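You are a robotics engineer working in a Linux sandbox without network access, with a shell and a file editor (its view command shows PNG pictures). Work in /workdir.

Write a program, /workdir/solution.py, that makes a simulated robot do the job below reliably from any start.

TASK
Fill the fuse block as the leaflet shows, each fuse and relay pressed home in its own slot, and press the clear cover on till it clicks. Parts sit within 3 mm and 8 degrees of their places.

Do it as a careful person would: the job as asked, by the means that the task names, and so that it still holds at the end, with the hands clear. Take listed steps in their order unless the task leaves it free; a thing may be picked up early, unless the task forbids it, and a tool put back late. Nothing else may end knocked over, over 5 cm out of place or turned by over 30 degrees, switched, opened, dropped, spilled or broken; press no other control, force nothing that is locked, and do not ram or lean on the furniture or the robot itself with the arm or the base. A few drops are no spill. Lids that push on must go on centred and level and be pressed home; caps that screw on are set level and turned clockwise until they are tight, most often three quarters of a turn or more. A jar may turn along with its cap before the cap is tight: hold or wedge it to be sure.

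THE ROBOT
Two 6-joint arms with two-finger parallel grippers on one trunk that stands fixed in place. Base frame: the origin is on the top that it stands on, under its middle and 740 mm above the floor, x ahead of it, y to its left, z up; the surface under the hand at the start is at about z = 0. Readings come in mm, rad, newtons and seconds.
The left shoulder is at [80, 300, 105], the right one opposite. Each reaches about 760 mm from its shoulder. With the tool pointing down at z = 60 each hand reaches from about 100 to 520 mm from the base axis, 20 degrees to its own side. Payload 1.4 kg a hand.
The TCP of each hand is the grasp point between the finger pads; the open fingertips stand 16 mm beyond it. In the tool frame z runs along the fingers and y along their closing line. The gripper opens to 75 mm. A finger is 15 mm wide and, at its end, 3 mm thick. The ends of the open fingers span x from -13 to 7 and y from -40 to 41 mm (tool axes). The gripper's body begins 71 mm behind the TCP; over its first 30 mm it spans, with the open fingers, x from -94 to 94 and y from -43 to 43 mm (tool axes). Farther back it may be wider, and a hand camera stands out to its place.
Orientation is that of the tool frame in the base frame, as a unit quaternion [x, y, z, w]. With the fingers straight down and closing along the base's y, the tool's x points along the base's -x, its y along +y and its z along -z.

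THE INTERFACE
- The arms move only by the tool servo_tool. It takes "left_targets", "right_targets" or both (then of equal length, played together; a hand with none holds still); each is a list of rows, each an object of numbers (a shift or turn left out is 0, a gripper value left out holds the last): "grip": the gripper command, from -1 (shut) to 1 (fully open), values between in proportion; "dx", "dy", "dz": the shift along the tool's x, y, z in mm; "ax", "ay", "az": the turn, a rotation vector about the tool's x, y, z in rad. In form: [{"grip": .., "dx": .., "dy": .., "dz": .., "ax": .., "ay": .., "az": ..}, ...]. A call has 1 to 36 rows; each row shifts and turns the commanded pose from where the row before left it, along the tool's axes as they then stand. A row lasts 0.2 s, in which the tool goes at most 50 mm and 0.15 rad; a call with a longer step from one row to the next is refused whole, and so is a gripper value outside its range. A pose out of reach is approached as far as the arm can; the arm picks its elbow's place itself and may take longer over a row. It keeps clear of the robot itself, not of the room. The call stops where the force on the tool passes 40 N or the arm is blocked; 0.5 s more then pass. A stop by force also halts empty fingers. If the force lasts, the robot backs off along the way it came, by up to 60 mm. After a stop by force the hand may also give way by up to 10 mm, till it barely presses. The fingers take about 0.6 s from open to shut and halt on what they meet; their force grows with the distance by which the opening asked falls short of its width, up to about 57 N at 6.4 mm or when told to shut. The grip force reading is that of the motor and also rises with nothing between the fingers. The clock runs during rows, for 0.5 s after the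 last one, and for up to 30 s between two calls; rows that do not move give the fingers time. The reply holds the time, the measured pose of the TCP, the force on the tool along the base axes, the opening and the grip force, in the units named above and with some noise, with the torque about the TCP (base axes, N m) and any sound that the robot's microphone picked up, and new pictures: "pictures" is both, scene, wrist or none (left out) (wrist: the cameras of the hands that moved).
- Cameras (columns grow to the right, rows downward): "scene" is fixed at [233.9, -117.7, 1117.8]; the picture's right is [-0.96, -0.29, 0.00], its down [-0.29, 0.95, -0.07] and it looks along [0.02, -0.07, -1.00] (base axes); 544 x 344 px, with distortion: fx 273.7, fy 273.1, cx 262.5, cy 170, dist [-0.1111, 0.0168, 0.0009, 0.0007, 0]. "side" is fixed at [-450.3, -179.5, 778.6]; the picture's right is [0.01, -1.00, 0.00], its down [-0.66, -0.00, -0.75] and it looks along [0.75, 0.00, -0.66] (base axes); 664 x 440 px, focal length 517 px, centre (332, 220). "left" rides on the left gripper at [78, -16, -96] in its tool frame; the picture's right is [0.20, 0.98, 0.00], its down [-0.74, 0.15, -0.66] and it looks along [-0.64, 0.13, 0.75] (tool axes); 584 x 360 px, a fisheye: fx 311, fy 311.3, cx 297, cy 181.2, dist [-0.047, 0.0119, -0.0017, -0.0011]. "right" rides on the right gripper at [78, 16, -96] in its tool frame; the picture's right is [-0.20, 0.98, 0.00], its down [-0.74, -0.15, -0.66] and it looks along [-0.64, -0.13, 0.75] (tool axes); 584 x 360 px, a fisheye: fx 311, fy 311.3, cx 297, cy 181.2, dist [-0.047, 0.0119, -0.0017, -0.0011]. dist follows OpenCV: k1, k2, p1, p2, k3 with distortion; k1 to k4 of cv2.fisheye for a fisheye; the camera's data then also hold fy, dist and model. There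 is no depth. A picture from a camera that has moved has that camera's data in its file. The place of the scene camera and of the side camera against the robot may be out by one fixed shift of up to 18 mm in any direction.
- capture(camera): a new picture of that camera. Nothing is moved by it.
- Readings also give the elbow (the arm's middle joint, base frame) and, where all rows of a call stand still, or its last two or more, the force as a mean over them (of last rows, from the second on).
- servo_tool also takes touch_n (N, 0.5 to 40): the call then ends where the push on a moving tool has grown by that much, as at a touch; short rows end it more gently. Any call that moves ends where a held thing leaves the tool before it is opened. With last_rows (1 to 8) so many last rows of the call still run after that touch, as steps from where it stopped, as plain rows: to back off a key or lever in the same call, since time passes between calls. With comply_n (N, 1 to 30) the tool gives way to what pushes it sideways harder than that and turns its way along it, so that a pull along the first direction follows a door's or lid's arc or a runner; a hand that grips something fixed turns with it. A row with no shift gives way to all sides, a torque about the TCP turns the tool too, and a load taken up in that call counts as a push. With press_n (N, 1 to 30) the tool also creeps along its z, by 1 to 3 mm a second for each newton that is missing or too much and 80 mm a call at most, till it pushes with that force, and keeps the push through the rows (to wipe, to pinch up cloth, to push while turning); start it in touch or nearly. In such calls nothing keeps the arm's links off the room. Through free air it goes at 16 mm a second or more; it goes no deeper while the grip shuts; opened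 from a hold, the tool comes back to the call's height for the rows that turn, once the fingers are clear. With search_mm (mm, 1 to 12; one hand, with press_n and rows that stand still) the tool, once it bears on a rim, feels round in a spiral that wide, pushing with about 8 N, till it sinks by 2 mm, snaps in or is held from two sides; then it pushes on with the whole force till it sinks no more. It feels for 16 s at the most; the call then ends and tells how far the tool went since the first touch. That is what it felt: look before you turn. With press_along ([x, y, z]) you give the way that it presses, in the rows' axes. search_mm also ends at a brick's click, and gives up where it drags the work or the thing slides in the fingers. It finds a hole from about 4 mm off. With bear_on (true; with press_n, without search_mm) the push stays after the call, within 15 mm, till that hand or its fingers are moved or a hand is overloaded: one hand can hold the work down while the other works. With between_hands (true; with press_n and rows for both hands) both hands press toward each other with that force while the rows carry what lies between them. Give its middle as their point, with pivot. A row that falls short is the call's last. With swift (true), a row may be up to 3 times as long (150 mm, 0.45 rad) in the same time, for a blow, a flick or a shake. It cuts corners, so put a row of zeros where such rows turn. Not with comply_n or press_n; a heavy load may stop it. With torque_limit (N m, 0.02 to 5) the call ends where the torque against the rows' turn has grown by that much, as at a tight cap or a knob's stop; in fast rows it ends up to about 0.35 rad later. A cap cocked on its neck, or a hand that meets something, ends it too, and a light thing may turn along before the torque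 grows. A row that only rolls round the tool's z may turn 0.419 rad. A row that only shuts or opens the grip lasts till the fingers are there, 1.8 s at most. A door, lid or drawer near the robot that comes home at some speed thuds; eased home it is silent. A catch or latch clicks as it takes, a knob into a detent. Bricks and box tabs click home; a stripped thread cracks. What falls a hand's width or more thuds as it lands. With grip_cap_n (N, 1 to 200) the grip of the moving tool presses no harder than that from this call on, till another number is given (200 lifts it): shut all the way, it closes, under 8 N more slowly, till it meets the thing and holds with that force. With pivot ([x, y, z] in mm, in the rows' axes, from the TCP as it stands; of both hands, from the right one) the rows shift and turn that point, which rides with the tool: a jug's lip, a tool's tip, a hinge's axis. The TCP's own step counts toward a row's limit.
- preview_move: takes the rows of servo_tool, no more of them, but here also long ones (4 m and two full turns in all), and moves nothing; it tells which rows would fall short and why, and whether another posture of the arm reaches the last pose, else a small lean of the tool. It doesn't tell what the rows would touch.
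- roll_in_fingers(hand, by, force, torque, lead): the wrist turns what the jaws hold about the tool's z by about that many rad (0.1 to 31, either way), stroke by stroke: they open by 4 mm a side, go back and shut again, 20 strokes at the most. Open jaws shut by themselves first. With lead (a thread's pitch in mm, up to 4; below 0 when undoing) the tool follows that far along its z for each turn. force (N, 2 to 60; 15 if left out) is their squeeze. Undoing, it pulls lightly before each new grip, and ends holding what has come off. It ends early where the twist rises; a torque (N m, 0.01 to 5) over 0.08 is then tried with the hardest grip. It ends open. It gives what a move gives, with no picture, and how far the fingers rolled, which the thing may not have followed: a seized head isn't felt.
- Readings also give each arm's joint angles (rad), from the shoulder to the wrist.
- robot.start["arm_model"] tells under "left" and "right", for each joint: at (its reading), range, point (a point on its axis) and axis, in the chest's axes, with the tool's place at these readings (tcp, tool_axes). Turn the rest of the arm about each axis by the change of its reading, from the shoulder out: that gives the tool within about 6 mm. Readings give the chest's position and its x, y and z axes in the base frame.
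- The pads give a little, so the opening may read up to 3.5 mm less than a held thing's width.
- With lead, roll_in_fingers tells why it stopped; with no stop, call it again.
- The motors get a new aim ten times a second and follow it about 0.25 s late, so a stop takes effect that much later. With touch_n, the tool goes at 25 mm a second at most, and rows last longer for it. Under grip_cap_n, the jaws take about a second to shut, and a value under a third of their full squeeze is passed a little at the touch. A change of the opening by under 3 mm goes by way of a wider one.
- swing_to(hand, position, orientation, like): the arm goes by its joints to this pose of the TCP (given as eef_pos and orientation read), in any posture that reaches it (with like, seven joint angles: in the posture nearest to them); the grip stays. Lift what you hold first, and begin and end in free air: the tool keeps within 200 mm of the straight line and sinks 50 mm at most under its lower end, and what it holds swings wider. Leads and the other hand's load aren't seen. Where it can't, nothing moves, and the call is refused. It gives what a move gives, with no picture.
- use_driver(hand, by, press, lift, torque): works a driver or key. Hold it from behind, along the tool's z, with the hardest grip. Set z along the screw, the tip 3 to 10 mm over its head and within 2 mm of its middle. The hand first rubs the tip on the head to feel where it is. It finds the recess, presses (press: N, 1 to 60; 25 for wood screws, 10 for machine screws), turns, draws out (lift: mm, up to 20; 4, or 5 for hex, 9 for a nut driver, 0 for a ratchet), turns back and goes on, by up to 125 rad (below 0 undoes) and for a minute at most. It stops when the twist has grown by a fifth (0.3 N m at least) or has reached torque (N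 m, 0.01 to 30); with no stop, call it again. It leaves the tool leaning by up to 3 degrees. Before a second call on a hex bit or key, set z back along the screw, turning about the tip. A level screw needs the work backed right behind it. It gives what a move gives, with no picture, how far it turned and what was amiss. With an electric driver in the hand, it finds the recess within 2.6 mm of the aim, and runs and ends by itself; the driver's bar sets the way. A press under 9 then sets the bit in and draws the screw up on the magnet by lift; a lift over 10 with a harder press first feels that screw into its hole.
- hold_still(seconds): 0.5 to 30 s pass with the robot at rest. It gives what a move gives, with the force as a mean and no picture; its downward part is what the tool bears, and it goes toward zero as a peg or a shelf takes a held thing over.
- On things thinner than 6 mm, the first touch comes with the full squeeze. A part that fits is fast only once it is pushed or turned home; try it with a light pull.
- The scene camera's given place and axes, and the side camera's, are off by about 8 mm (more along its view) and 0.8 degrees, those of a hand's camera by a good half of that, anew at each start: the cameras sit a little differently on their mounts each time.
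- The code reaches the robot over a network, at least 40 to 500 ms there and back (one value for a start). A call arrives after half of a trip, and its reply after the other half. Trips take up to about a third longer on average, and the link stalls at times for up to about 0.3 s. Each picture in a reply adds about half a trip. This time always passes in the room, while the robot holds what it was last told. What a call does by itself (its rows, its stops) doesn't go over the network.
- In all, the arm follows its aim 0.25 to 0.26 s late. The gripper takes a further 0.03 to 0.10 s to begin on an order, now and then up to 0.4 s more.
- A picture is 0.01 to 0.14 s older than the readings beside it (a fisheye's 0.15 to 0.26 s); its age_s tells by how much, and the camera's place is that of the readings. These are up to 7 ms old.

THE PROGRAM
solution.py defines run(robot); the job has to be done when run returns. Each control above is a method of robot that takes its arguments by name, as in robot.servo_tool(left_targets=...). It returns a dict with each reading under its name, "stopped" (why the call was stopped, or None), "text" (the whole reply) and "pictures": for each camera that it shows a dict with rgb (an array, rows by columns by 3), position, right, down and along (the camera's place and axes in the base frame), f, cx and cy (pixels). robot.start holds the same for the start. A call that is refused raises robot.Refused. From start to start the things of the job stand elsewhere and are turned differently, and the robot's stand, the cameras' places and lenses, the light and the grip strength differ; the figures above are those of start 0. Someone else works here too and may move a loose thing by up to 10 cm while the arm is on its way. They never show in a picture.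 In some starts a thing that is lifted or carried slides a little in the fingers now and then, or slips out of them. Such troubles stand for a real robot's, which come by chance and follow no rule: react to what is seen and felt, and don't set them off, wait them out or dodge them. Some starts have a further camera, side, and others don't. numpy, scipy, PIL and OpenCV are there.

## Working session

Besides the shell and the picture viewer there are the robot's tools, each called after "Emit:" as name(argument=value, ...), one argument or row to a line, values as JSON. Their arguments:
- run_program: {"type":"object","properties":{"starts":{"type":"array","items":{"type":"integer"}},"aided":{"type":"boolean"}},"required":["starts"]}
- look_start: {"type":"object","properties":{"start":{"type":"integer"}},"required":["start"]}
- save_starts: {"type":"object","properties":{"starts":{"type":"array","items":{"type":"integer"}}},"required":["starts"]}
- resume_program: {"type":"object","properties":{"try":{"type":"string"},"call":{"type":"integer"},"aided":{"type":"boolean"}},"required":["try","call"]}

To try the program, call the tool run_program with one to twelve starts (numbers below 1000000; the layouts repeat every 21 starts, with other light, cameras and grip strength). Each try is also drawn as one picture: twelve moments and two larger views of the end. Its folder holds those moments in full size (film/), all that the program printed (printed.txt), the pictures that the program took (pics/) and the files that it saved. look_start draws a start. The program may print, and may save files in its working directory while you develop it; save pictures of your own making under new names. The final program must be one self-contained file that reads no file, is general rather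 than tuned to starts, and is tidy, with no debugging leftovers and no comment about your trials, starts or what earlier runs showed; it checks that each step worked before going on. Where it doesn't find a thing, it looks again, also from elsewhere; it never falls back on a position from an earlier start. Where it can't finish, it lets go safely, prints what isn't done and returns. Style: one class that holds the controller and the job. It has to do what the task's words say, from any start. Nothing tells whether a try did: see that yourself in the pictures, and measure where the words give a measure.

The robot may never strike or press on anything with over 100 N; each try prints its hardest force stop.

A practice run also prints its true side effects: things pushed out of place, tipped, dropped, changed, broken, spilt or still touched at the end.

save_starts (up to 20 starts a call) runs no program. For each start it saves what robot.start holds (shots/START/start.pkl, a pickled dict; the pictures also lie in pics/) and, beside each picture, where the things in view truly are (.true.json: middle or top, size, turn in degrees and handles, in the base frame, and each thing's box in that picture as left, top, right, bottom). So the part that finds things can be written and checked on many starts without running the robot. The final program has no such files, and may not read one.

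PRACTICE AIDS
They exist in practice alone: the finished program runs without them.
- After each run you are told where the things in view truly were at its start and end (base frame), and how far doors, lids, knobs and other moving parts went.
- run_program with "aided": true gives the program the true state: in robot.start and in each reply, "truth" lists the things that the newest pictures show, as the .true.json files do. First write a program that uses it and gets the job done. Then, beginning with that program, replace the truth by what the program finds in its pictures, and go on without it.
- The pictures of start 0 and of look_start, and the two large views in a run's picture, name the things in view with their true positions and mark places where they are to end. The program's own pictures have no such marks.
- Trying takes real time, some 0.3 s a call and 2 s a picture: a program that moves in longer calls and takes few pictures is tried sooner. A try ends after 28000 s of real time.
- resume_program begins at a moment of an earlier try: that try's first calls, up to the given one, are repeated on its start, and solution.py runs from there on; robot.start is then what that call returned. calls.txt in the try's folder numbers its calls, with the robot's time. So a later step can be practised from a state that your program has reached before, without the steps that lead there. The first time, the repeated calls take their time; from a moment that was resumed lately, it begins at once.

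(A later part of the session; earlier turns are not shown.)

```bash
cd /workdir; cat src/c_calib* src/d_scene* src/f_find*
```

```text
    # ---- Pictures ----

    @staticmethod
    def make_view(picture):
        left, _, right = np.linalg.svd(np.stack([picture[key] for key in ("right", "down", "along")], 1))
        rgb = np.asarray(picture["rgb"], np.float32)
        return Record(rgb=rgb, grey=cv2.cvtColor(rgb, cv2.COLOR_RGB2GRAY),
                      pose=pose(picture["position"], left @ right),
                      focal=np.array([picture["f"], picture.get("fy", picture["f"])]),
                      centre=np.array([picture["cx"], picture["cy"]]),
                      dist=np.r_[picture.get("dist", ()), np.zeros(5)], fisheye=picture.get("model") == "fisheye",
                      arm=None, free=np.ones(rgb.shape[:2], np.float32), paints={}, maps={})

    def look(self, arm):
        """A view from a hand's camera, taken at rest, with its true pose and the gripper masked out."""
        self.send(arm, [], still=1, pictures="wrist")
        view = self.make_view(self.reply["pictures"][arm.name])
        view.arm, view.joints, view.opening = arm, arm.joints, self.width(arm)
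        view.pose = self.camera(arm, view.joints)
        self.mask_gripper(view)
        self.balance(view, self.block)
        return view

    def mask_gripper(self, view):
        arm = view.arm
        camera = arm.mount @ nudge(arm.mount_error)
        hidden = np.zeros(view.grey.shape, np.uint8)
        pieces = [np.array([(x, side * (view.opening / 2 + y), z) for z, back, thickness in pair
                            for x in (back, FINGER_FRONT) for y in (-0.5, thickness)])
                  for side in (-1, 1) for pair in zip(FINGER_PROFILE, FINGER_PROFILE[1:])]
        pieces += [corners((-98, y, -95), (9, y + 13, -55)) for y in range(-65, 65, 13)]
        for piece in pieces:
            cv2.fillConvexPoly(hidden, cv2.convexHull(np.round(project(view, piece, camera)).astype(np.int32)), 1)
        reach = 3 if arm.calibrated else 41
        lit = cv2.circle(np.zeros_like(hidden), np.round(view.centre).astype(int), round(view.focal[0]), 1, -1)
        view.free = (lit > cv2.dilate(hidden, np.ones((reach, reach), np.uint8))).astype(np.float32)

    def viewpoint(self, arm, target, distance, axes, up=0.25):
        """The posture that shows a target from a distance, `up` rad from the picture's middle, or None."""
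        sight = axes @ arm.mount[:3, :3] @ (0, -np.sin(up), np.cos(up))
        joints = self.joints_for(arm, pose(target - distance * sight - axes @ arm.mount[:3, 3], axes), 0.06)
        if joints is None or sight[2] > -0.4:
            return None
        hand = np.vstack([self.hand_points(arm, FULL_OPENING), arm.load])
        return joints if self.room(arm, joints, self.furniture(), hand) > (12 if arm.calibrated else 35) else None

    # ---- The block, and calibrating the arms on it ----

    @staticmethod
    def draw_face():
        """The block's face as its sockets are printed, and the patches of it that can be matched."""
        points = grid(MAP_SIZE, 4 * MAP_SCALE)
        face, patches = np.full(points.shape[:2], 22, np.float32), []

        def paint(x, y, width, depth, grey):
            face[np.ix_(np.abs(points[:, 0, 1] - y) < depth / 2, np.abs(points[0, :, 0] - x) < width / 2)] = grey

        for kind, _, x, y in PLAN:
            (width, depth), slots = SOCKETS[kind]
            paint(x, y, width, depth, 60)
            for dx, dy, wide, deep in slots:
                paint(x + dx, y + dy, wide + 2.4, deep + 2.4, 130)
                paint(x + dx, y + dy, wide, deep, 19)
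            if kind == "relay":
                paint(x, y - 14.4, 22.2, 2.2, 175)
            patches.append((x, y + 1.5, width + 6, depth + 3))
        face = cv2.resize(face, None, fx=0.25, fy=0.25, interpolation=cv2.INTER_AREA)
        return cv2.GaussianBlur(face, (0, 0), 1.5), patches

    def learn_labels(self, views):
        """Adds the printed labels to the face, so that it is known with the sockets filled."""
        points = apply(self.block, grid(MAP_SIZE, MAP_SCALE))
        total, weights = self.face * 1e-9, 1e-9
        for view in views:
            pixels = project(view, points, self.block @ view.in_block)
            sight = apply(self.block, view.in_block[:3, 3]) - points
            distance = np.linalg.norm(sight, axis=-1)
            weight = (sample(view.free, pixels) > 0.999) * (sight[..., 2] / distance * (150 / distance) ** 2) ** 3
            total, weights = total + weight * sample(view.grey, pixels), weights + weight
        self.face = (total / weights).astype(np.float32)
        self.face_patches += [(x + dx, y - SOCKETS[kind][0][1] / 2 - 4.7, 15, 9)
                              for kind, _, x, y in PLAN for dx in (-7.5, 7.5)]

    def search_block(self, view, middle, reach, yaws):
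        """Score and pose of the best match of the whole block within reach of a place."""
        scale = 0.5
        points = grid(PLATE_SIZE, scale)
        template = np.zeros(points.shape[:2], np.float32)
        inside = (np.abs(points[..., :2]) < np.array(FACE_SIZE) / 2).all(-1)
        face = cv2.GaussianBlur(self.face, (0, 0), 4)
        template[inside] = sample(face, (points[inside][:, :2] + np.array(MAP_SIZE) / 2) * MAP_SCALE)
        for kind, _, x, y in PLAN:
            template[(np.abs(points[..., :2] - (x, y - SOCKETS[kind][0][1] / 2 - 5, )) < (13, 2.5)).all(-1)] = 100
        template[~inside] = 80
        template = cv2.GaussianBlur(template, (0, 0), 1)[4:-4, 13:-13]
        area = grid(np.array(template.shape[::-1]) / scale + 2 * reach, scale)
        best = (-1.0, None)
        for yaw in yaws:
            frame = pose((*middle[:2], FACE_Z), turn(Z * yaw))
            pixels = project(view, apply(frame, area))
            image, free = sample(view.rgb, pixels).min(-1), sample(view.free, pixels)
            level = np.percentile(image[free > 0.5], 60) if free.max() > 0.5 else 1
            image = np.where(free > 0.5, np.minimum(image, 1.3 * level), 0.5 * level).astype(np.float32)
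            score, offset = best_match(cv2.GaussianBlur(image, (0, 0), 0.7), template)
            if score > best[0]:
                best = (score, frame @ pose((*offset / scale, 0)))
        return best

    def match_patch(self, view, camera, patch, reach):
        """How well a patch of the face shows near its place, for a camera's pose in the block's frame, and its pixel."""
        middle = np.r_[patch[:2], 0]
        points = grid(patch[2:], MAP_SCALE) + middle
        template = sample(self.face, (points[..., :2] + np.array(MAP_SIZE) / 2) * MAP_SCALE - 0.5)
        window = grid((np.array(template.shape[::-1]) + 2 * round(reach * MAP_SCALE)) / MAP_SCALE, MAP_SCALE)
        score, offset = best_match(sample(view.grey, project(view, window + middle, camera)), template)
        shift = np.r_[offset / MAP_SCALE, 0]
        free = sample(view.free, project(view, points[::3, ::3] + shift, camera)).min() > 0.5
        return score * free, project(view, middle + shift, camera)

    def sight_block(self, view, block, reaches, doubt):
        """Fits the camera's pose in the block's frame to the printed face; False if too little of it shows.

        doubt tells by how many mm the camera may be from where it is thought to be.
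        """
        camera = thought = inverse(block) @ view.pose
        usual = doubt * np.repeat((1, 0.005), 3)
        for reach in reaches:
            points, pixels = [], []
            for patch in self.face_patches:
                score, pixel = self.match_patch(view, camera, patch, reach)
                if score > 0.7:
                    points.append((*patch[:2], 0))
                    pixels.append(pixel)
            if len(points) < 4 or np.linalg.svd(points - np.mean(points, 0))[1][1] < min(doubt - 5, 15):
                return False

            def misses(values):
                return np.r_[(project(view, points, thought @ nudge(values)) - pixels).ravel(), 0.2 * values / usual]

            fit = least_squares(misses, difference(thought, camera), loss="cauchy", f_scale=0.5, x_scale=usual)
            camera = thought @ nudge(fit.x)
        if np.median(np.abs(fit.fun[:-6])) > 0.3:
            return False
        view.patches = len(points)
        view.in_block, view.spread = camera, 0.2 ** 2 * np.linalg.inv(fit.jac.T @ fit.jac)
        return True

    def seen_block(self, view, block):
        """The block's pose as a view shows it, which takes up what the calibration missed; else the pose given."""
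        return view.pose @ inverse(view.in_block) if self.sight_block(view, block, (5, 1.5), 1.5) else block

    def find_fingertips(self, arm):
        """The open fingertips, in the tool frame and as pixels: their edges are in all the sightings."""
        lens, camera = arm.sightings[0], arm.mount @ nudge(arm.mount_error)
        slope = [np.linalg.norm(np.gradient(view.rgb, axis=(0, 1)), axis=(0, 3)) for view in arm.sightings]
        image = np.mean([np.sqrt(each) for each in slope], 0) ** 2
        tips = []
        for side in (-1, 1):
            mark = np.array([FINGER_FRONT, side * FULL_OPENING / 2, 16])
            pixel = project(lens, mark, camera)
            outline = np.array([(x, side * (FULL_OPENING / 2 + y), z) for z, back, thickness in FINGER_PROFILE[:4]
                                for x in (back, FINGER_FRONT) for y in (0, thickness - 1)])
            hull = cv2.convexHull(np.round((project(lens, outline, camera) - pixel + (20, 10)) * 4 - 0.5).astype(np.int32))
            template = cv2.polylines(np.zeros((160, 160), np.float32), [hull], True, 1.0, 3)
            template = cv2.GaussianBlur(cv2.resize(template, (40, 40), interpolation=cv2.INTER_AREA), (0, 0), 0.9)
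            window = sample(image, pixel + (0, 10) + grid((110, 110), 1)[..., :2])
            score, offset = best_match(window, template)
            if score > 0.5:
                tips.append((mark, pixel + offset))
        return tips

    def adjust(self, arm, tips=()):
        """Fits the arm's stand, joint zeros and camera mount to its sightings; the worker also places the block."""
        block, leads = self.block, arm is self.worker
        usual = np.r_[np.array([100, 100, 0.2]) * (1 if leads else 1e-6), np.array([0.4, 0.7, 0.7, 1.5, 1.5, 2.5]) * DEG,
                      np.full(3, 4.0), np.full(3, 0.6 * DEG), np.full(2, 1e-4 if leads else 12), 3, DEG, DEG]
        weights = []
        for view in arm.sightings:
            here = self.camera(arm, view.joints)
            play = slopes(lambda joints: difference(here, self.camera(arm, joints)), view.joints)
            play = play * DEG * np.array([0.06, 0.04, 0.04, 0.06, 0.05, 0.06])
            weights.append(np.linalg.cholesky(np.linalg.inv(view.spread + play @ play.T)).T)

        def misses(scaled):
            place, arm.offsets, arm.mount_error, arm.stand_error = np.split(scaled * usual, (3, 9, 15))
            self.block = block @ pose((*place[:2], 0), turn(Z * place[2]))
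            arm.stand = pose(arm.base) @ nudge(np.r_[arm.stand_error, 0])
            result = [weight @ difference(self.camera(arm, view.joints), self.block @ view.in_block)
                      for view, weight in zip(arm.sightings, weights)]
            result += [(project(arm.sightings[0], mark, arm.mount @ nudge(arm.mount_error)) - pixel) / 0.5
                       for mark, pixel in tips]
            return np.concatenate(result + [scaled])

        start = np.r_[np.zeros(3), arm.offsets, arm.mount_error, arm.stand_error] / usual
        fit = least_squares(misses, start, loss="soft_l1", f_scale=2.0, max_nfev=30)
        return np.sqrt(np.mean(misses(fit.x) ** 2))

    def calibration_posture(self, arm, used):
        """The posture showing the block that differs most from those used so far."""
        options = []
        outward = heading(self.block[:3, 3] - arm.base)
        for _ in range(1500):
            axes = downward(outward + self.random.uniform(-2.0, 2.0), self.random.uniform(-0.5, 0.7),
                            self.random.uniform(-0.7, 0.7))
            joints = self.viewpoint(arm, self.block[:3, 3], self.random.uniform(170, 330), axes, 0.3)
            if joints is not None and apply(inverse(self.block), self.camera(arm, joints)[:3, 3])[2] > 120:
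                options.append(joints)
            if len(options) == 40:
                break
        if not options:
            raise Setback("the %s hand cannot look at the block" % arm.name)
        if not used:
            return min(options, key=lambda joints: self.camera(arm, joints)[2, 2] + abs(joints[5]) / 3)
        return max(options, key=lambda joints: np.linalg.norm((used - joints) * (2, 2, 2, 2, 1.5, 0.8), axis=1).min())

    def calibrate(self, arm, wanted=10):
        """Looks at the block from many sides, to learn where the hand truly is for what its joints read."""
        self.set_opening(arm, FULL_OPENING)
        used = []
        for _ in range(3 * wanted):
            used.append(self.calibration_posture(arm, used))
            try:
                self.travel(arm, used[-1], still=1)
            except Setback:
                continue
            view = self.look(arm)
            yaw = heading(self.block[:, 0])
            wide = len(arm.sightings) < 2
            _, block = self.search_block(view, self.block[:3, 3], 70 if wide else 20,
                                         yaw + DEG * (np.arange(-9, 10, 1.5) if wide else np.arange(-2, 3, 2)))
            if not self.sight_block(view, block, (7, 7, 3, 1.5), 30) or view.patches < len(self.face_patches) / 3:
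                continue
            arm.sightings.append(view)
            tips = self.find_fingertips(arm) if len(arm.sightings) >= 4 else ()
            arm.calibrated = self.adjust(arm, tips) < 2 and len(tips) == 2
            if arm.calibrated and len(arm.sightings) >= wanted:
                return
        if not arm.calibrated:
            raise Setback("the %s hand could not be calibrated on the block" % arm.name)

    # ---- The table ----

    @staticmethod
    def balance(view, frame):
        """Adds to a view its colours as they would be with the mat at its usual green."""
        points = apply(frame, grid((900, 700), 0.1) * (1, 1, 0)) * (1, 1, 0)
        pixels = project(view, points)
        colours = sample(view.rgb, pixels)[sample(view.free, pixels) > 0.99]
        tints = np.log(colours[:, ::2] + 2) - np.log(colours[:, 1:2] + 2)
        green = (tints[:, 0] < -0.2) & (tints[:, 1] < -0.08) & (colours[:, 1] > 25)
        mat = np.median(colours[green], 0) if green.sum() > 30 else MAT
        view.colours = view.rgb * (MAT / mat).astype(np.float32)
        tint = np.log(view.colours[..., ::2] + 4) - np.log(view.colours[..., 1:2] + 4)
        view.off_mat = np.linalg.norm(tint - np.log((MAT[::2] + 4) / (MAT[1] + 4)), axis=-1).astype(np.float32)

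    def find_leaflet(self, views, middle, stages):
        """The middle of the leaflet's lower edge: where white board rises from the mat.

        Each stage gives the size of the area to search, the step and the turns to try.
        """
        images = [cv2.GaussianBlur(((view.off_mat > 0.2) * (view.colours.min(-1) > MAT[1]) * np.float32(1)
                                    - (view.off_mat < 0.15)) * view.free, (0, 0), 1) for view in views]
        slope, half = np.array([0, np.sin(LEAN), np.cos(LEAN)]), LEAFLET_SIZE[0] / 2
        row, column = np.linspace(-200, 200, 21)[:, None] * X, np.linspace(10, 130, 9)[:, None] * slope
        for size, step, yaws in stages:
            points = np.vstack([row + step * slope, column - (half - step) * X, column + (half - step) * X,
                                row - step * Y, column - (half + step) * X, column + (half + step) * X])
            signs, places, options = np.repeat((1, -1), len(points) // 2), grid(size, 1 / step).reshape(-1, 3), []
            for yaw in yaws:
                spots = apply(middle, places[:, None] + points @ turn(Z * yaw * DEG).T)
                scores = sum(sample(image, project(view, spots)) @ signs for view, image in zip(views, images))
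                options.append((scores.max(), yaw, places[scores.argmax()]))
            _, yaw, place = max(options, key=lambda option: option[0])
            middle = middle @ pose(place, turn(Z * yaw * DEG))
        return middle

    # ---- Looking for the things on the table ----

    def screens(self):
        """The frames and boxes that hide what lies behind them."""
        posts = [box((80, 80, 1200))] + [box((80, 80, 160), arm.base * (1, 1, 0)) for arm in self.arms]
        return [(self.block, [box((*BODY_SIZE, FACE_Z - 1), -FACE_Z * Z)]), (pose(), posts),
                (self.leaflet @ pose(axes=turn(-X * LEAN)), [box((LEAFLET_SIZE[0], 4, LEAFLET_SIZE[1]), 2 * Y)])]

    def shows(self, view, points):
        """How well a view shows points, from 0 where they are hidden or far to 1."""
        sight = view.pose[:3, 3] - points
        distance = np.linalg.norm(sight, axis=1)
        worth = sample(view.free, project(view, points)) * ramp(distance, 750, 280) * ramp(sight[:, 2] / distance, 0.25, 0.7)
        for frame, boxes in self.screens():
            chosen, local = np.flatnonzero(worth), inverse(frame)
            worth[chosen] *= ~hidden_by(np.array(boxes), apply(local, points[chosen]), apply(local, view.pose[:3, 3]))
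        return worth

    def look_at(self, targets, distances, merit):
        """Takes the view with the most merit among those that the busy arm can take of the targets, or None."""
        arm = self.busy
        options, trial = [], Record(**vars(arm.sightings[0]))
        self.set_opening(arm, FULL_OPENING)
        for attempt in range(1500):
            target = targets[self.random.integers(len(targets))]
            yaw = heading(target - arm.base) + self.random.uniform(-2.0, 2.0)
            axes = downward(yaw, self.random.uniform(-0.7, 0.7), self.random.uniform(-0.6, 0.6))
            joints = self.viewpoint(arm, target, self.random.uniform(*distances) + attempt / 10, axes, self.random.uniform(0.1, 0.35))
            if joints is not None:
                trial.pose = self.camera(arm, joints)
                options.append((merit(trial) / (1 + 0.15 * np.abs(joints - arm.command).max()), joints))
            if len(options) == 60:
                break
        for worth, joints in sorted(options, key=lambda option: -option[0])[:3]:
            try:
                if worth > 0:
                    self.travel(arm, joints, still=1)
                    return self.look(arm)
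            except Setback:
                continue
        return None

    def scan(self, views, points, most):
        """Adds views until the points have been shown well twice, as far as they can be."""
        lack = np.maximum(1.4 - sum(self.shows(view, points) for view in views), 0) * np.ones(len(points))
        for _ in range(most):
            if lack.sum() < 0.03 * len(points):
                break
            view = self.look_at(points[lack > 0], (250, 450),
                                lambda trial: np.minimum(self.shows(trial, points), lack).sum() - 0.015 * len(points))
            if view is None:
                break
            views.append(view)
            lack = np.maximum(lack - self.shows(view, points), 0)
            self.trace('scan', lack.sum() / len(points))

    def table_points(self):
        """Points over the part of the table where loose things can lie."""
        points = apply(self.block, grid(SEARCH_SIZE, 1 / 35).reshape(-1, 3)) * (1, 1, 0) + 12 * Z
        behind = apply(inverse(self.leaflet), points)
        points = points[(np.abs(behind[:, 0]) > LEAFLET_SIZE[0] / 2) | (behind[:, 1] < 0)]
        points[(np.abs(apply(inverse(self.block), points)[:, :2]) < np.array(BODY_SIZE) / 2).all(1), 2] += FACE_Z
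        solids = [solid(frame, *each) for frame, boxes in self.screens() for each in boxes]
        return points[(distance_to_solids(points, solids) > 5) & (points[:, 0] > -30)]

    @staticmethod
    def covered(view, things):
        """The pixels of a view that look onto any of the things, each being a frame with boxes."""
        size, eye = np.array(view.grey.shape[::-1]), view.pose[:3, 3]
        ways = rays(view, grid(size, 1 / 3)[..., :2] + (size - 1) / 2)
        hits = np.zeros(ways.shape[:2], np.float32)
        for frame, boxes in things:
            local, boxes = inverse(frame), np.array(boxes)
            sight, reach = apply(frame, boxes.mean((0, 1))) - eye, np.linalg.norm(np.ptp(boxes, axis=(0, 1)))
            near = np.linalg.norm(np.cross(ways, sight), axis=-1) < reach
            hits[near] += hidden_by(boxes, apply(local, eye + 1500 * ways[near]), apply(local, eye))
        return cv2.resize(hits, size) > 0.1

    def unexplained(self, view, colour):
        """The pixels of a view where nothing that is known already could show a colour."""
        known = self.covered(view, self.screens()[-1:] + [(part.frame, part.shape.boxes + ((-1.5,) * 3, (1.5,) * 3))
                                                          for part in self.parts + [self.cover] if part and part.sure])
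        if colour in HUES:
            return view.free * ~known
        things = self.screens() + [(frame, [each + ((-2, -2, 0), (2, 2, 1))]) for frame, each in self.fixtures()]
        things += [(pose(), [box((76, 206, 8), arm.base * (1, 1, 0)) for arm in self.arms] + [box((110, 110, 60))]),
                   (self.frames(view.arm, view.joints)[1], [box((110, 110, 340), -40 * Z)]),
                   (self.leaflet, [box((LEAFLET_SIZE[0], 180, 6), 90 * Y)])]
        pale = cv2.morphologyEx(np.uint8(view.colours.min(-1) > 80), cv2.MORPH_OPEN, np.ones((7, 7), np.uint8)) > 0
        on_block = pale & self.covered(view, self.screens()[:1])
        return view.free * ~known * (on_block | ~self.covered(view, things))

    def evidence(self, views, colour, heights):
        """For each height, a map of the bench: how well the views agree that a colour is there."""
        points = apply(self.block, grid(BENCH_SIZE, 1 / CELL)) * (1, 1, 0)
        totals = np.zeros((2, len(heights), points[..., 0].size), np.float32)
        for view in views:
            unexplained, paint = self.unexplained(view, colour), self.paint(view, colour)
            images = unexplained * (cv2.dilate(paint, None) if colour in HUES else paint), unexplained
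            for level, height in enumerate(heights):
                if height not in view.maps:
                    raised = points.reshape(-1, 3) + height * Z
                    weight = self.shows(view, raised).astype(np.float32)
                    chosen = np.flatnonzero(weight).astype(np.int32)
                    view.maps[height] = chosen, weight[chosen], project(view, raised[chosen]).astype(np.float32)
                chosen, weight, pixels = view.maps[height]
                for total, image in zip(totals, images):
                    total[level, chosen] += weight * sample(image, pixels)
        return (totals[0] / (totals[1] + 0.15)).reshape(len(heights), *points.shape[:2])

    def find_patches(self, evidence, size, gap, count, least):
        """The scores and level poses of the best rectangles in a map that are clear a gap away from their rim."""
        points = grid((2 * CELL * int(max(size) * 0.72 / CELL + gap / CELL + 6) + CELL,) * 2, 1 / CELL)
        yaws = np.arange(0, np.pi, 6 / max(size)) if size[0] != size[1] else [0]
        scores = []
        for yaw in yaws:
            beyond = (np.abs(points @ turn(Z * yaw))[..., :2] - np.array(size) / 2).max(-1)
            inside, ring = ramp(beyond, CELL / 2, -CELL / 2), (beyond > gap) & (beyond < gap + 12)
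            scores.append(cv2.filter2D(evidence, -1, inside / inside.sum() - ring / ring.sum()))
        best, scores, found = np.argmax(scores, 0), np.max(scores, 0), []
        places = grid(BENCH_SIZE, 1 / CELL) - FACE_Z * Z
        while len(found) < count and scores.max() > least:
            at = np.unravel_index(scores.argmax(), scores.shape)
            found.append((scores[at], self.block @ pose(places[at], turn(Z * yaws[best[at]]))))
            scores[np.linalg.norm(places - places[at], axis=-1) < max(size) + 8] = 0
        return found

    def best_views(self, views, points, count):
        """The views that show points best, from different sides."""
        middle, chosen = np.mean(points, 0), []
        sights = np.array([view.pose[:3, 3] - middle for view in views]).reshape(-1, 3)
        worth = np.array([self.shows(view, points).mean() ** 2 for view in views]) / np.linalg.norm(sights, axis=1) ** 2
        while len(chosen) < count and worth.max(initial=0) > 1e-7:
            chosen.append(views[worth.argmax()])
            worth *= np.minimum(np.linalg.norm(unit(sights) - unit(sights[worth.argmax()]), axis=1) / 0.6, 1) ** 2
        return chosen[::-1]

    def fit_level(self, views, shape, frame, colour, reaches):
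        """Fits a shape that stands level on the table to views."""
        def prior(new):
            return np.r_[new[2, :2] / 0.004, (new[2, 3] - frame[2, 3]) / 0.5]

        return self.fit_shape(views, shape, frame, colour, prior, reaches)[0]

    def find_cover(self, views):
        """Finds the cover by its handle."""
        self.cover = None
        for _, frame in self.find_patches(self.evidence(views, "black", [LID[2] + 12])[0], BODIES["cover"][:2], 8, 1, 0.4):
            frame = self.fit_level(self.best_views(views, frame[None, :3, 3] + 70 * Z, 2), SHAPES["cover"],
                                   shifted(frame, LID[2] * Z), "black", (8, 5, 3, 0, 0))
            self.cover = self.make_part("cover", "black", frame)
            self.cover.sure = True

    def find_furnishings(self, views):
        """Finds the leaflet and the holders."""
        self.leaflet = self.find_leaflet(views, self.leaflet, [((160, 130), 8, range(-8, 9, 2)), ((24, 24), 3, np.arange(-2, 2.1, 0.5))])
        self.holders = []
        pale = self.evidence(views, "grey", [HOLDERS[0][2]])[0]
        for size in HOLDERS:
            for _, frame in self.find_patches(pale, size[:2], 2, 1, 0.55):
                shape = make_shape([box(size)], 6)
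                frame = self.fit_level(self.best_views(views, apply(frame, shape.corners[1::2]), 3), shape, frame, "grey", (8, 5, 3, 0, 0))
                self.holders.append(Record(frame=frame, shape=shape))
                local = apply(inverse(frame) @ self.block, grid(BENCH_SIZE, 1 / CELL))[..., :2]
                pale[(np.abs(local) < np.array(size[:2]) / 2 + 6).all(-1)] = 0

    @staticmethod
    def make_part(kind, colour, frame):
        return Record(kind=kind, colour=colour, shape=SHAPES[kind], frame=frame, sure=False, flat=True, home=False, carried=False,
                      failures=0)
```

```bash
cd /workdir; cat src/f_parts* src/e_fit*
```

```text
    # ---- Finding how a part lies ----

    @staticmethod
    def middle(part):
        return apply(part.frame, part.shape.middle)

    def clues(self, view, part, frame):
        """Two images of a view: +1 where it shows a part's colour and -1 where it does not, and its edges."""
        scale = view.focal[0] / np.linalg.norm(view.pose[:3, 3] - frame[:3, 3])
        brush = cv2.getStructuringElement(cv2.MORPH_ELLIPSE, (2 * round(2.2 * scale) + 1,) * 2)
        paint = self.paint(view, part.colour)
        sheen = ramp(view.colours[..., 1], 125, 145) * (part.colour == "green")
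        foreign = np.maximum(ramp(view.off_mat, 0.28, 0.14) * (1 - sheen), 0.2) if part.colour in HUES else 1
        signed = cv2.morphologyEx(paint - (1 - paint) * foreign, cv2.MORPH_CLOSE, brush) * self.unexplained(view, part.colour)
        slope = np.linalg.norm(np.gradient(cv2.GaussianBlur(view.colours, (0, 0), 0.7), axis=(0, 1)), axis=(0, 3))
        return [cv2.GaussianBlur(image, (0, 0), scale * part.shape.size[0] / 30) for image in (signed, ramp(slope, 3, 10) * view.free)]

    @staticmethod
    def coverage(views, clues, size, axes, middles):
        """For many poses of a box: the means of the colour clues over its faces and of the edge clues on their rims."""
        face = np.vstack([grid((1, 1), 5).reshape(-1, 3), RIM]) + Z / 2
        colour, edges, area, count = 0, 0, 1e-3, 1e-3
        for view, (signed, slope) in zip(views, clues):
            facing = unit(view.pose[:3, 3] - middles[0]) @ axes
            for axis in range(3):
                points = np.sign(facing[:, axis, None, None]) * (np.roll(face, axis + 1, 1) * size) @ axes.transpose(0, 2, 1)
                pixels, share = project(view, middles[:, None] + points), np.abs(facing[:, axis]) * size.min() / size[axis]
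                colour, area = colour + share * sample(signed, pixels[:, :-len(RIM)]).mean(1), area + share
                edges, count = edges + np.sqrt(share) * sample(slope, pixels[:, -len(RIM):]).mean(1), count + np.sqrt(share)
        return colour / len(views), edges / count, colour / area

    def search_body(self, views, clues, shape, middle, doubt, flat):
        """The pose in which a body fits the clues best, found by narrowing down random trials."""
        axes = np.resize(ORIENTATIONS[:FLAT_COUNT] if flat else ORIENTATIONS, (len(ORIENTATIONS), 3, 3))
        middles = middle + self.random.normal(0, doubt, (len(axes), 3)) * (1, 1, 1.4)
        for spread in (0.5, 0.35, 0.25, 0.15, 0.08, 0):
            colour, edges, _ = self.coverage(views, clues, shape.size, axes, middles)
            best = np.argsort(-colour - (1.5 if np.ptp(shape.size) < 2 else 0.3) * edges)[:60].repeat(8)
            twists = self.random.normal(0, 0.35 * spread, (len(best), 3)) * (Z if flat else 1)
            axes = Rotation.from_rotvec(twists).as_matrix() @ axes[best]
            middles = middles[best] + self.random.normal(0, doubt * spread, (len(best), 3))
        return pose(middles[0] - axes[0] @ shape.middle, axes[0])

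    def fill(self, views, clues, part):
        """How much of a part's silhouette has its colour, up to 1."""
        return self.coverage(views, clues, part.shape.size, part.frame[None, :3, :3], self.middle(part)[None])[2][0]

    def height_above_support(self, part, frame):
        """How far a part that lies flat is above the nearest level on which it could rest, or stand in a slot."""
        lowest, middle = self.lowest(frame, part.shape.corners), apply(frame, part.shape.middle)
        gaps = [lowest]
        for place, (low, high) in self.fixtures():
            local, top = apply(inverse(place), middle), place[2, 3] + high[2]
            if (local > low - 3)[:2].all() and (local < high + 3)[:2].all():
                slotted = frame[2, 2] > 0.9 and min(abs(top - FACE_Z), abs(top - HOLDERS[0][2])) < 1
                gaps.append(lowest - np.clip(lowest, top - slotted * BLADE_LENGTHS[part.kind], top))
        return min(gaps, key=abs)

    def oddness(self, part, frame, flat):
        """How unlikely it is that a part rests in a pose: one that is not flat must lean on something."""
        if flat:
            return 0.3 * ramp(abs(self.height_above_support(part, frame)), 1.5, 5) + 0.05 * (frame[2, 2] < -0.9)
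        points = apply(frame, part.shape.points)
        others = [(other.frame, other.shape.boxes[0]) for other in self.parts if other is not part]
        gap = distance_to_solids(points, [solid(place, *each) for place, each in self.fixtures() + others]).min()
        return 0.15 + 0.3 * ramp(-points[:, 2].min(), 1.5, 5) + 0.3 * ramp(abs(gap), 3, 6)

    def blades_seen(self, views, part, frame):
        """How well the views show blades where a pose would have them, from -1 to 1; 0 if they would be hidden."""
        shape, total, count = part.shape, 0, 0
        inner = np.vstack([np.linspace(low + (high - low) * 0.3, high - (high - low) * 0.3, 4) for low, high in shape.boxes[1:]])
        for view in views:
            points = inner[~hidden_by(shape.boxes[:1], inner, apply(inverse(frame), view.pose[:3, 3]))]
            paint = self.paint(view, "brass" if part.kind == "relay" else "grey")
            total += (2 * sample(paint, project(view, apply(frame, points))) - 1).sum()
            count += len(points)
        return total / (count + len(inner) / 2)

    def numerals_seen(self, views, part, frame):
        """How well the views show numerals on a fuse's top and none between its blades, from -1 to 1."""
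        size, total = part.shape.size, 0
        for view in views if part.colour in HUES else ():
            facing = unit(view.pose[:3, 3] - frame[:3, 3]) @ frame[:3, 2]
            points = grid((2, 2), 2) * size[1] / 5 + (facing > 0) * size[2] * Z
            total += ramp(abs(facing), 0.3, 0.7) * np.sign(facing) * (1 - 2 * sample(self.paint(view, part.colour), project(view, apply(frame, points))).mean())
        return total / len(views)

    def read_relay(self, views, part):
        """Reads a relay's colour from the face that is up, and turns its frame so that the stripe is on the near side."""
        up = np.abs(part.frame[2, :3]).argmax()
        face = part.shape.middle + np.roll(grid((16, 16), 0.5).reshape(-1, 3) + 14 * Z * np.sign(part.frame[2, up]), up + 1, 1)

        def colours(points):
            return np.array([np.median(sample(view.colours, project(view, points)), 0) for view in views]) + 1

        # Grey is darker than white and, which tells more in uneven light, bluer.
        red, green, blue = colours(apply(part.frame, face)).T
        part.colour = "white" if np.median(green * (red / blue) ** 6) > 113 else "grey"
        if part.frame[2, 2] > 0.6:
            frames = [part.frame @ pose(axes=turn(Z * quarter * np.pi / 2)) for quarter in range(4)]
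            greys = np.array([np.median(colours(apply(frame, STRIPE))) for frame in frames])
            part.frame = frames[greys.argmin()]
            return greys.min() < 0.6 * np.sort(greys)[1]
        return True

    def resolve(self, part, views):
        """Finds a part's pose from views of its rough place, and how well it fits; it is sure if no other pose fits."""
        part.sure, shape, body = False, part.shape, BARE_BODIES[part.kind]
        clues, options = [self.clues(view, part, part.frame) for view in views], []
        start = part.frame
        for doubt, flat in ((6, True), (2, True), (6, False), (2, False)):
            middle = apply(start if doubt < 3 else part.frame, shape.middle)
            start = self.search_body(views, clues, body, middle, doubt, flat)
            found, _, moved = self.fit_shape(views, body, start, part.colour, self.leaning_prior(body, start, flat, 3), (2, 0, 0, 0))
            for axes in CUBE_TURNS if part.kind == "relay" else FLIPS:
                frame = turned(found, axes, shape.middle)
                edges, blade_edges = self.agreement(moved, shape, frame)
                blades = self.blades_seen(moved, part, frame)
                numerals = self.numerals_seen(moved, part, frame)
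                score = edges + 0.15 * blades + 0.3 * blade_edges + 0.15 * numerals - self.oddness(part, frame, flat)
                options.append((score, frame, flat, edges, blades, blade_edges, numerals))
        options.sort(key=lambda option: -option[0])
        score, frame, part.flat = options[0][:3]
        rival = max(option[0] for option in options if option[1][:3, 2] @ frame[:3, 2] < 0.7)
        gap = self.height_above_support(part, frame) if part.flat else self.lowest(frame, shape.corners)
        snaps = gap < 3.5 * part.flat
        frame = shifted(frame, -gap * snaps * Z)
        part.frame, _, moved = self.fit_shape(views, shape, frame, part.colour,
                                              self.leaning_prior(shape, frame, part.flat, 0.2 if snaps and gap else 3), (3, 0, 0, 0))
        fill = self.fill(moved, clues, part)
        legible = part.kind != "relay" or self.read_relay(moved, part)
        part.sure = legible and score > 0.5 and score - rival > 0.1 and fill > 0.3
        self.trace('resolve', part.kind, part.colour, part.flat, np.array([score, rival, fill, gap, *options[0][3:]]), part.sure)
        return min(fill, score)

    @staticmethod
    def leaning_prior(shape, frame, flat, doubt):
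        """Weighted misses that keep a shape near its height, and level if it is flat."""
        def prior(new):
            rise = apply(new, shape.middle)[2] - apply(frame, shape.middle)[2]
            return np.r_[(new[2, :3] - frame[2, :3]) / (0.004 if flat else 0.15), rise / doubt]

        return prior

    def insight(self, view, part, others):
        """How much a view tells about a part, beyond what other views do."""
        middle = self.middle(part)
        points = middle + corners(*box(part.shape.size[0] * np.array([0.6, 0.6, 0.1])))
        sight, clear = view.pose[:3, 3] - middle, self.shows(view, points)
        things = [(frame, each[None]) for frame, each in self.fixtures()]
        things += [(other.frame, other.shape.boxes) for other in self.parts + [self.cover] if other and other is not part]
        for frame, boxes in things if clear.any() else ():
            clear *= ~hidden_by(boxes, apply(inverse(frame), points), apply(inverse(frame), view.pose[:3, 3]))
        apart = min([np.linalg.norm(unit(sight) - unit(other.pose[:3, 3] - middle)) / 0.8 for other in others] + [1])
        return clear.mean() ** 2 * apart * ramp(unit(sight)[2], 1.15, 0.88) * min(200 / np.linalg.norm(sight), 1.2) ** 2

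    def examine(self, part, views, most=4):
        """Looks at a part from several sides until its pose is sure; False if it does not seem to be there."""
        misses, fit = 0, 0
        for left in range(most, -1, -1):
            chosen, worths = [], []
            for _ in range(3):
                insights = [self.insight(view, part, chosen) for view in views]
                if max(insights, default=0) > 0.03:
                    chosen.append(views[np.argmax(insights)])
                    worths.append(max(insights))
            self.trace('worths', np.array(worths))
            if len(chosen) > 1 and (worths[1] > 0.45 or left <= most - 2):
                before = part.frame
                fit = self.resolve(part, chosen[::-1])
                if fit < 0.15:
                    part.frame, misses = before, misses + (worths[0] > 0.3)
                part.sure &= worths[1] > 0.2
                if part.sure or misses == 2:
                    return part.sure
            good = [view for view, worth in zip(chosen, worths) if worth > 0.45]
            view = left and self.look_at([self.middle(part)], (140, 200), lambda trial: self.insight(trial, part, good))
            if not view:
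                return fit > 0.25
            views.append(view)

    def likely_places(self, maps, heights, size):
        """The places at which maps for several heights show a patch as of a body, the clearest first."""
        inside = (np.abs(grid(BENCH_SIZE, 1 / CELL)[..., :2]) < np.array(SEARCH_SIZE) / 2 + 30).all(-1)
        side = min(size[1] + 2, 22)
        peaks = [(score * (1 - height / 300), frame[:3, 3] + height * Z) for height, level in zip(heights, maps)
                 for score, frame in self.find_patches(level * inside, (side, side), 14, 6, 0.22)]
        places = []
        for score, place in sorted(peaks, key=lambda peak: -peak[0]):
            if all(np.linalg.norm((place - other)[:2]) > size[0] for other in places):
                places.append(place)
                self.trace('peak', round(score, 2), apply(inverse(self.block), place))
        return places[:6]

    def missing(self, kind, colour):
        """How many parts of a kind are not known for sure; fuses are also told apart by colour."""
        def count(pairs):
            return sum(pair[0] == kind and (kind == "relay" or pair[1] == colour) for pair in pairs)

        return count(PLAN) - count((part.kind, part.colour) for part in self.parts if part.sure)

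    def find_parts(self, views):
        """Finds the parts that are not known for sure, and how they lie."""
        heights = (4, 13, 24, 50)
        for kind, colour in dict.fromkeys((kind, colour if colour in HUES else "grey") for kind, colour, _, _ in PLAN[::-1]):
            if self.missing(kind, colour) <= 0:
                continue
            for place in self.likely_places(self.evidence(views, colour, heights), heights, BODIES[kind]):
                part = self.make_part(kind, colour, pose(place - SHAPES[kind].middle))
                if self.missing(kind, colour) > 0 and self.is_new(part, 0.6) and self.examine(part, views):
                    self.parts = [other for other in self.parts if other.sure or not self.same_place(part, other, 0.6)]
                    self.parts += [part] * self.is_new(part, 0.35)

    def same_place(self, part, other, share):
        return part.kind == other.kind and np.linalg.norm(self.middle(part) - self.middle(other)) < share * part.shape.size[0]

    def is_new(self, part, share):
        return not any(self.same_place(part, other, share) for other in self.parts if other.sure)

    def survey(self, views):
        """Looks over the table, adding to the views given, and finds all that is loose on it."""
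        self.scan(views, self.table_points(), 16)
        if not (self.cover and self.cover.sure):
            self.find_cover(views)
        if len(self.holders) < len(HOLDERS):
            self.find_furnishings(views)
        self.find_parts(views)

    def find_again(self, part):
        """Looks for a part that may have moved: where it was, and then around there."""
        views, place, points = [], self.middle(part), self.table_points()
        self.use(min(self.arms, key=lambda arm: np.linalg.norm(place - arm.base) + 200 * (arm is self.helper)))
        if part is self.cover or not self.examine(part, views):
            self.parts = [other for other in self.parts if other is not part]
            self.scan(views, points[np.linalg.norm(points - place, axis=1) < 170], 5)
            if part is self.cover:
                self.find_cover(views)
            self.find_parts(views)

    # ---- Fitting shapes to pictures ----

    @staticmethod
    def paint(view, colour):
        """How much each pixel of a balanced view has a colour, from 0 to 1."""
        if colour not in view.paints:
            hue, saturation, value = cv2.split(cv2.cvtColor(cv2.GaussianBlur(view.colours, (0, 0), 0.6), cv2.COLOR_RGB2HSV))
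            if colour in HUES:
                off = np.abs((hue - HUES[colour] + 180) % 360 - 180)
                near = ramp(off, 30, 20) if colour in ("green", "blue") else ramp(off, 15, 10)
                least = {"red": 0.25, "blue": 0.25, "green": 0.35}.get(colour, 0.33)
                amount = near * ramp(saturation - 8 / (value + 1), least, least + 0.12)
            elif colour == "brass":
                amount = ramp(np.abs(hue - 45), 30, 20) * ramp(saturation, 0.2, 0.35)
            elif colour == "black":
                amount = ramp(value, 55, 35) * ramp(view.off_mat, 0.08, 0.2)
            else:
                amount = ramp(view.off_mat, 0.1, 0.24) * ramp(saturation, 0.4, 0.3) * ramp(value, 25, 45)
            for old in list(view.paints)[:-1]:
                del view.paints[old]
            view.paints[colour] = amount.astype(np.float32)
        return view.paints[colour]

    def in_sight(self, view, points):
        """Which points are in the picture and not behind the gripper."""
        pixels = project(view, points)
        inside = ((pixels > 4) & (pixels < np.array(view.grey.shape[::-1]) - 5)).all(-1)
        if view.arm is None or not len(points):
            return inside
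        eye = (view.arm.mount @ nudge(view.arm.mount_error))
        local = apply(eye @ inverse(view.pose), points)
        levels = np.r_[np.arange(17.0, -30, -1.5), np.arange(-30, -90, -5)]
        share = (levels - local[:, 2:]) / (eye[2, 3] - local[:, 2:] + 1e-9)
        x, y = (local[:, axis, None] + share * (eye[axis, 3] - local[:, axis, None]) for axis in (0, 1))
        z, back, thickness = np.array(FINGER_PROFILE[::-1]).T
        beside = np.abs(y) - view.opening / 2
        finger = (beside > -1) & (beside < np.interp(levels, z, thickness) + 1)
        blocked = (finger | (levels < -55) & (np.abs(y) < 66)) & (share > 0) & (share < 1)
        return inside & ~(blocked & (x < FINGER_FRONT + 1) & (x > np.interp(levels, z, back) - 1)).any(1)

    def outline(self, view, shape, frame, blades=True):
        """The visible points on a shape's outline: their numbers, their pixels and the way outward from these."""
        eye = apply(inverse(frame), view.pose[:3, 3])
        facing = (shape.faces @ eye - (shape.faces * shape.points[:, None]).sum(-1)) > 0
        chosen = np.flatnonzero((facing[:, 0] != facing[:, 1]) & (shape.on_body | blades))
        chosen = chosen[~hidden_by(shape.boxes, shape.points[chosen], eye)]
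        chosen = chosen[self.in_sight(view, apply(frame, shape.points[chosen]))]
        points = shape.points[chosen]
        pixels, along, out = project(view, apply(frame, [points, points + 0.1 * shape.ways[chosen],
                                                         points + 0.1 * shape.faces[chosen].sum(1)]))
        across = unit((along - pixels)[:, ::-1] * (1, -1))
        return chosen, pixels, across * np.sign(((out - pixels) * across).sum(1))[:, None]

    def find_edges(self, view, pixels, outward, reach, colour=None):
        """How far out from each pixel an edge lies, and how clear it is; with a colour, the edge of that colour."""
        steps = np.arange(-reach - 2, reach + 2.1, 0.5)
        spots = pixels[:, None] + outward[:, None] * steps[:, None]
        if colour:
            total = np.cumsum(sample(self.paint(view, colour), spots), 1)
            scores = (2 * total[:, 4:-4] - total[:, :-8] - total[:, 8:]) / 4
        else:
            line = sample(view.colours, spots)
            scores = np.linalg.norm(line[:, 5:-3] - line[:, 3:-5], axis=-1) / 40
        steps, rows = steps[4:-4], np.arange(len(pixels))
        best = (scores * (1 - 0.4 * (steps / reach) ** 2))[:, 1:-1].argmax(1) + 1
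        before, peak, after = (scores[rows, best + i] for i in (-1, 0, 1))
        fraction = np.clip((before - after) / np.minimum(2 * (before - 2 * peak + after), -1e-6), -1, 1)
        return steps[best] + 0.5 * fraction - 0.25 * bool(colour), ramp(peak, 0.12, 0.5) * (np.abs(fraction) < 1)

    def search_outline(self, view, shape, frame, shifts):
        """For each of many shifts of a shape, the share of its outline that lies on edges in a view."""
        chosen, _, outward = self.outline(view, shape, frame)
        pixels = project(view, apply(frame, shape.points[chosen]) + shifts[:, None])
        contrast = np.linalg.norm(sample(view.colours, pixels + outward) - sample(view.colours, pixels - outward), axis=-1)
        return ramp(contrast, 5, 25).sum(1) / (len(chosen) + 3)

    def fit_shape(self, views, shape, frame, colour, prior, reaches=(6, 3, 0, 0, 0)):
        """Moves a shape until its outline lies on the edges in the views; gives its pose, its spread and the views.

        prior gives weighted misses for a pose. A reach in pixels seeks the colour's border, 0 any edge close by.
        All views but the last may shift a little, since the arm's pose is not known to the pixel.
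        """
        given, count = views, len(views)
        views = [Record(**vars(view)) for view in given]
        usual = np.r_[np.full(3, 10.0), np.ones(3), np.tile((1.0, 1.0, 0.4), count - 1), 0.01, 0.01, 0.4 if count > 1 else 0.12]
        for reach in reaches:
            rows, misses, weights = [], [], []
            for index, view in enumerate(views):
                chosen, pixels, outward = self.outline(view, shape, frame, blades=not reach)
                if not len(chosen):
                    continue
                miss, clear = self.find_edges(view, pixels, outward, reach or 2, colour if reach else None)
                points = shape.points[chosen]
                moved = project(view, apply(frame, points + 0.01 * np.eye(3)[:, None])) - pixels
                shift = (moved * outward).sum(-1).T / 0.01
                own = np.kron(np.arange(count) == index, np.c_[outward, np.ones(len(chosen))])
                rows.append(np.hstack([shift, np.cross(points, shift), own]))
                misses.append(miss)
                weights.append(clear * np.where(shape.on_body[chosen], 1, 0.5))
            if not rows:
                return frame, np.diag(usual[:6] ** 2), views
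            rows, misses, weights = np.vstack(rows), np.concatenate(misses), np.concatenate(weights)
            pull = slopes(lambda values: prior(frame @ nudge(values)), np.zeros(6))
            known = np.diag(usual ** -2)
            known[:6, :6] += pull.T @ pull
            shifts = np.ravel([(*(view.centre - first.centre), 0) for view, first in zip(views, given)])
            back = np.r_[pull.T @ prior(frame), shifts / usual[6:] ** 2]
            step, scale = np.zeros(len(usual)), 0.3 + 0.25 * reach
            for widening in (4, 2, 1, 1):
                trust = weights / (1 + ((misses - rows @ step) / (scale * widening)) ** 2) / (2 * scale) ** 2
                information = known + rows.T @ (rows * trust[:, None])
                step = np.linalg.solve(information, rows.T @ (trust * misses) - back)
            frame = frame @ nudge(step)
            for view, shift in zip(views, step[6:].reshape(-1, 3)):
                view.centre = view.centre + shift[:2]
        return frame, np.linalg.inv(information)[:6, :6], views

    def agreement(self, views, shape, frame):
        """The shares of the body's outline and of the blades' outline that lie on edges in the views."""
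        scores, on_body = [np.zeros(0)], [np.zeros(0, bool)]
        for view in views:
            chosen, pixels, outward = self.outline(view, shape, frame)
            if len(chosen):
                miss, clear = self.find_edges(view, pixels, outward, 2)
                scores.append(clear * ramp(np.abs(miss), 1.5, 0.5))
                on_body.append(shape.on_body[chosen])
        scores, on_body = np.concatenate(scores), np.concatenate(on_body)
        return tuple((scores[chosen].sum() + 0.6) / (chosen.sum() + 3) for chosen in (on_body, ~on_body))
```

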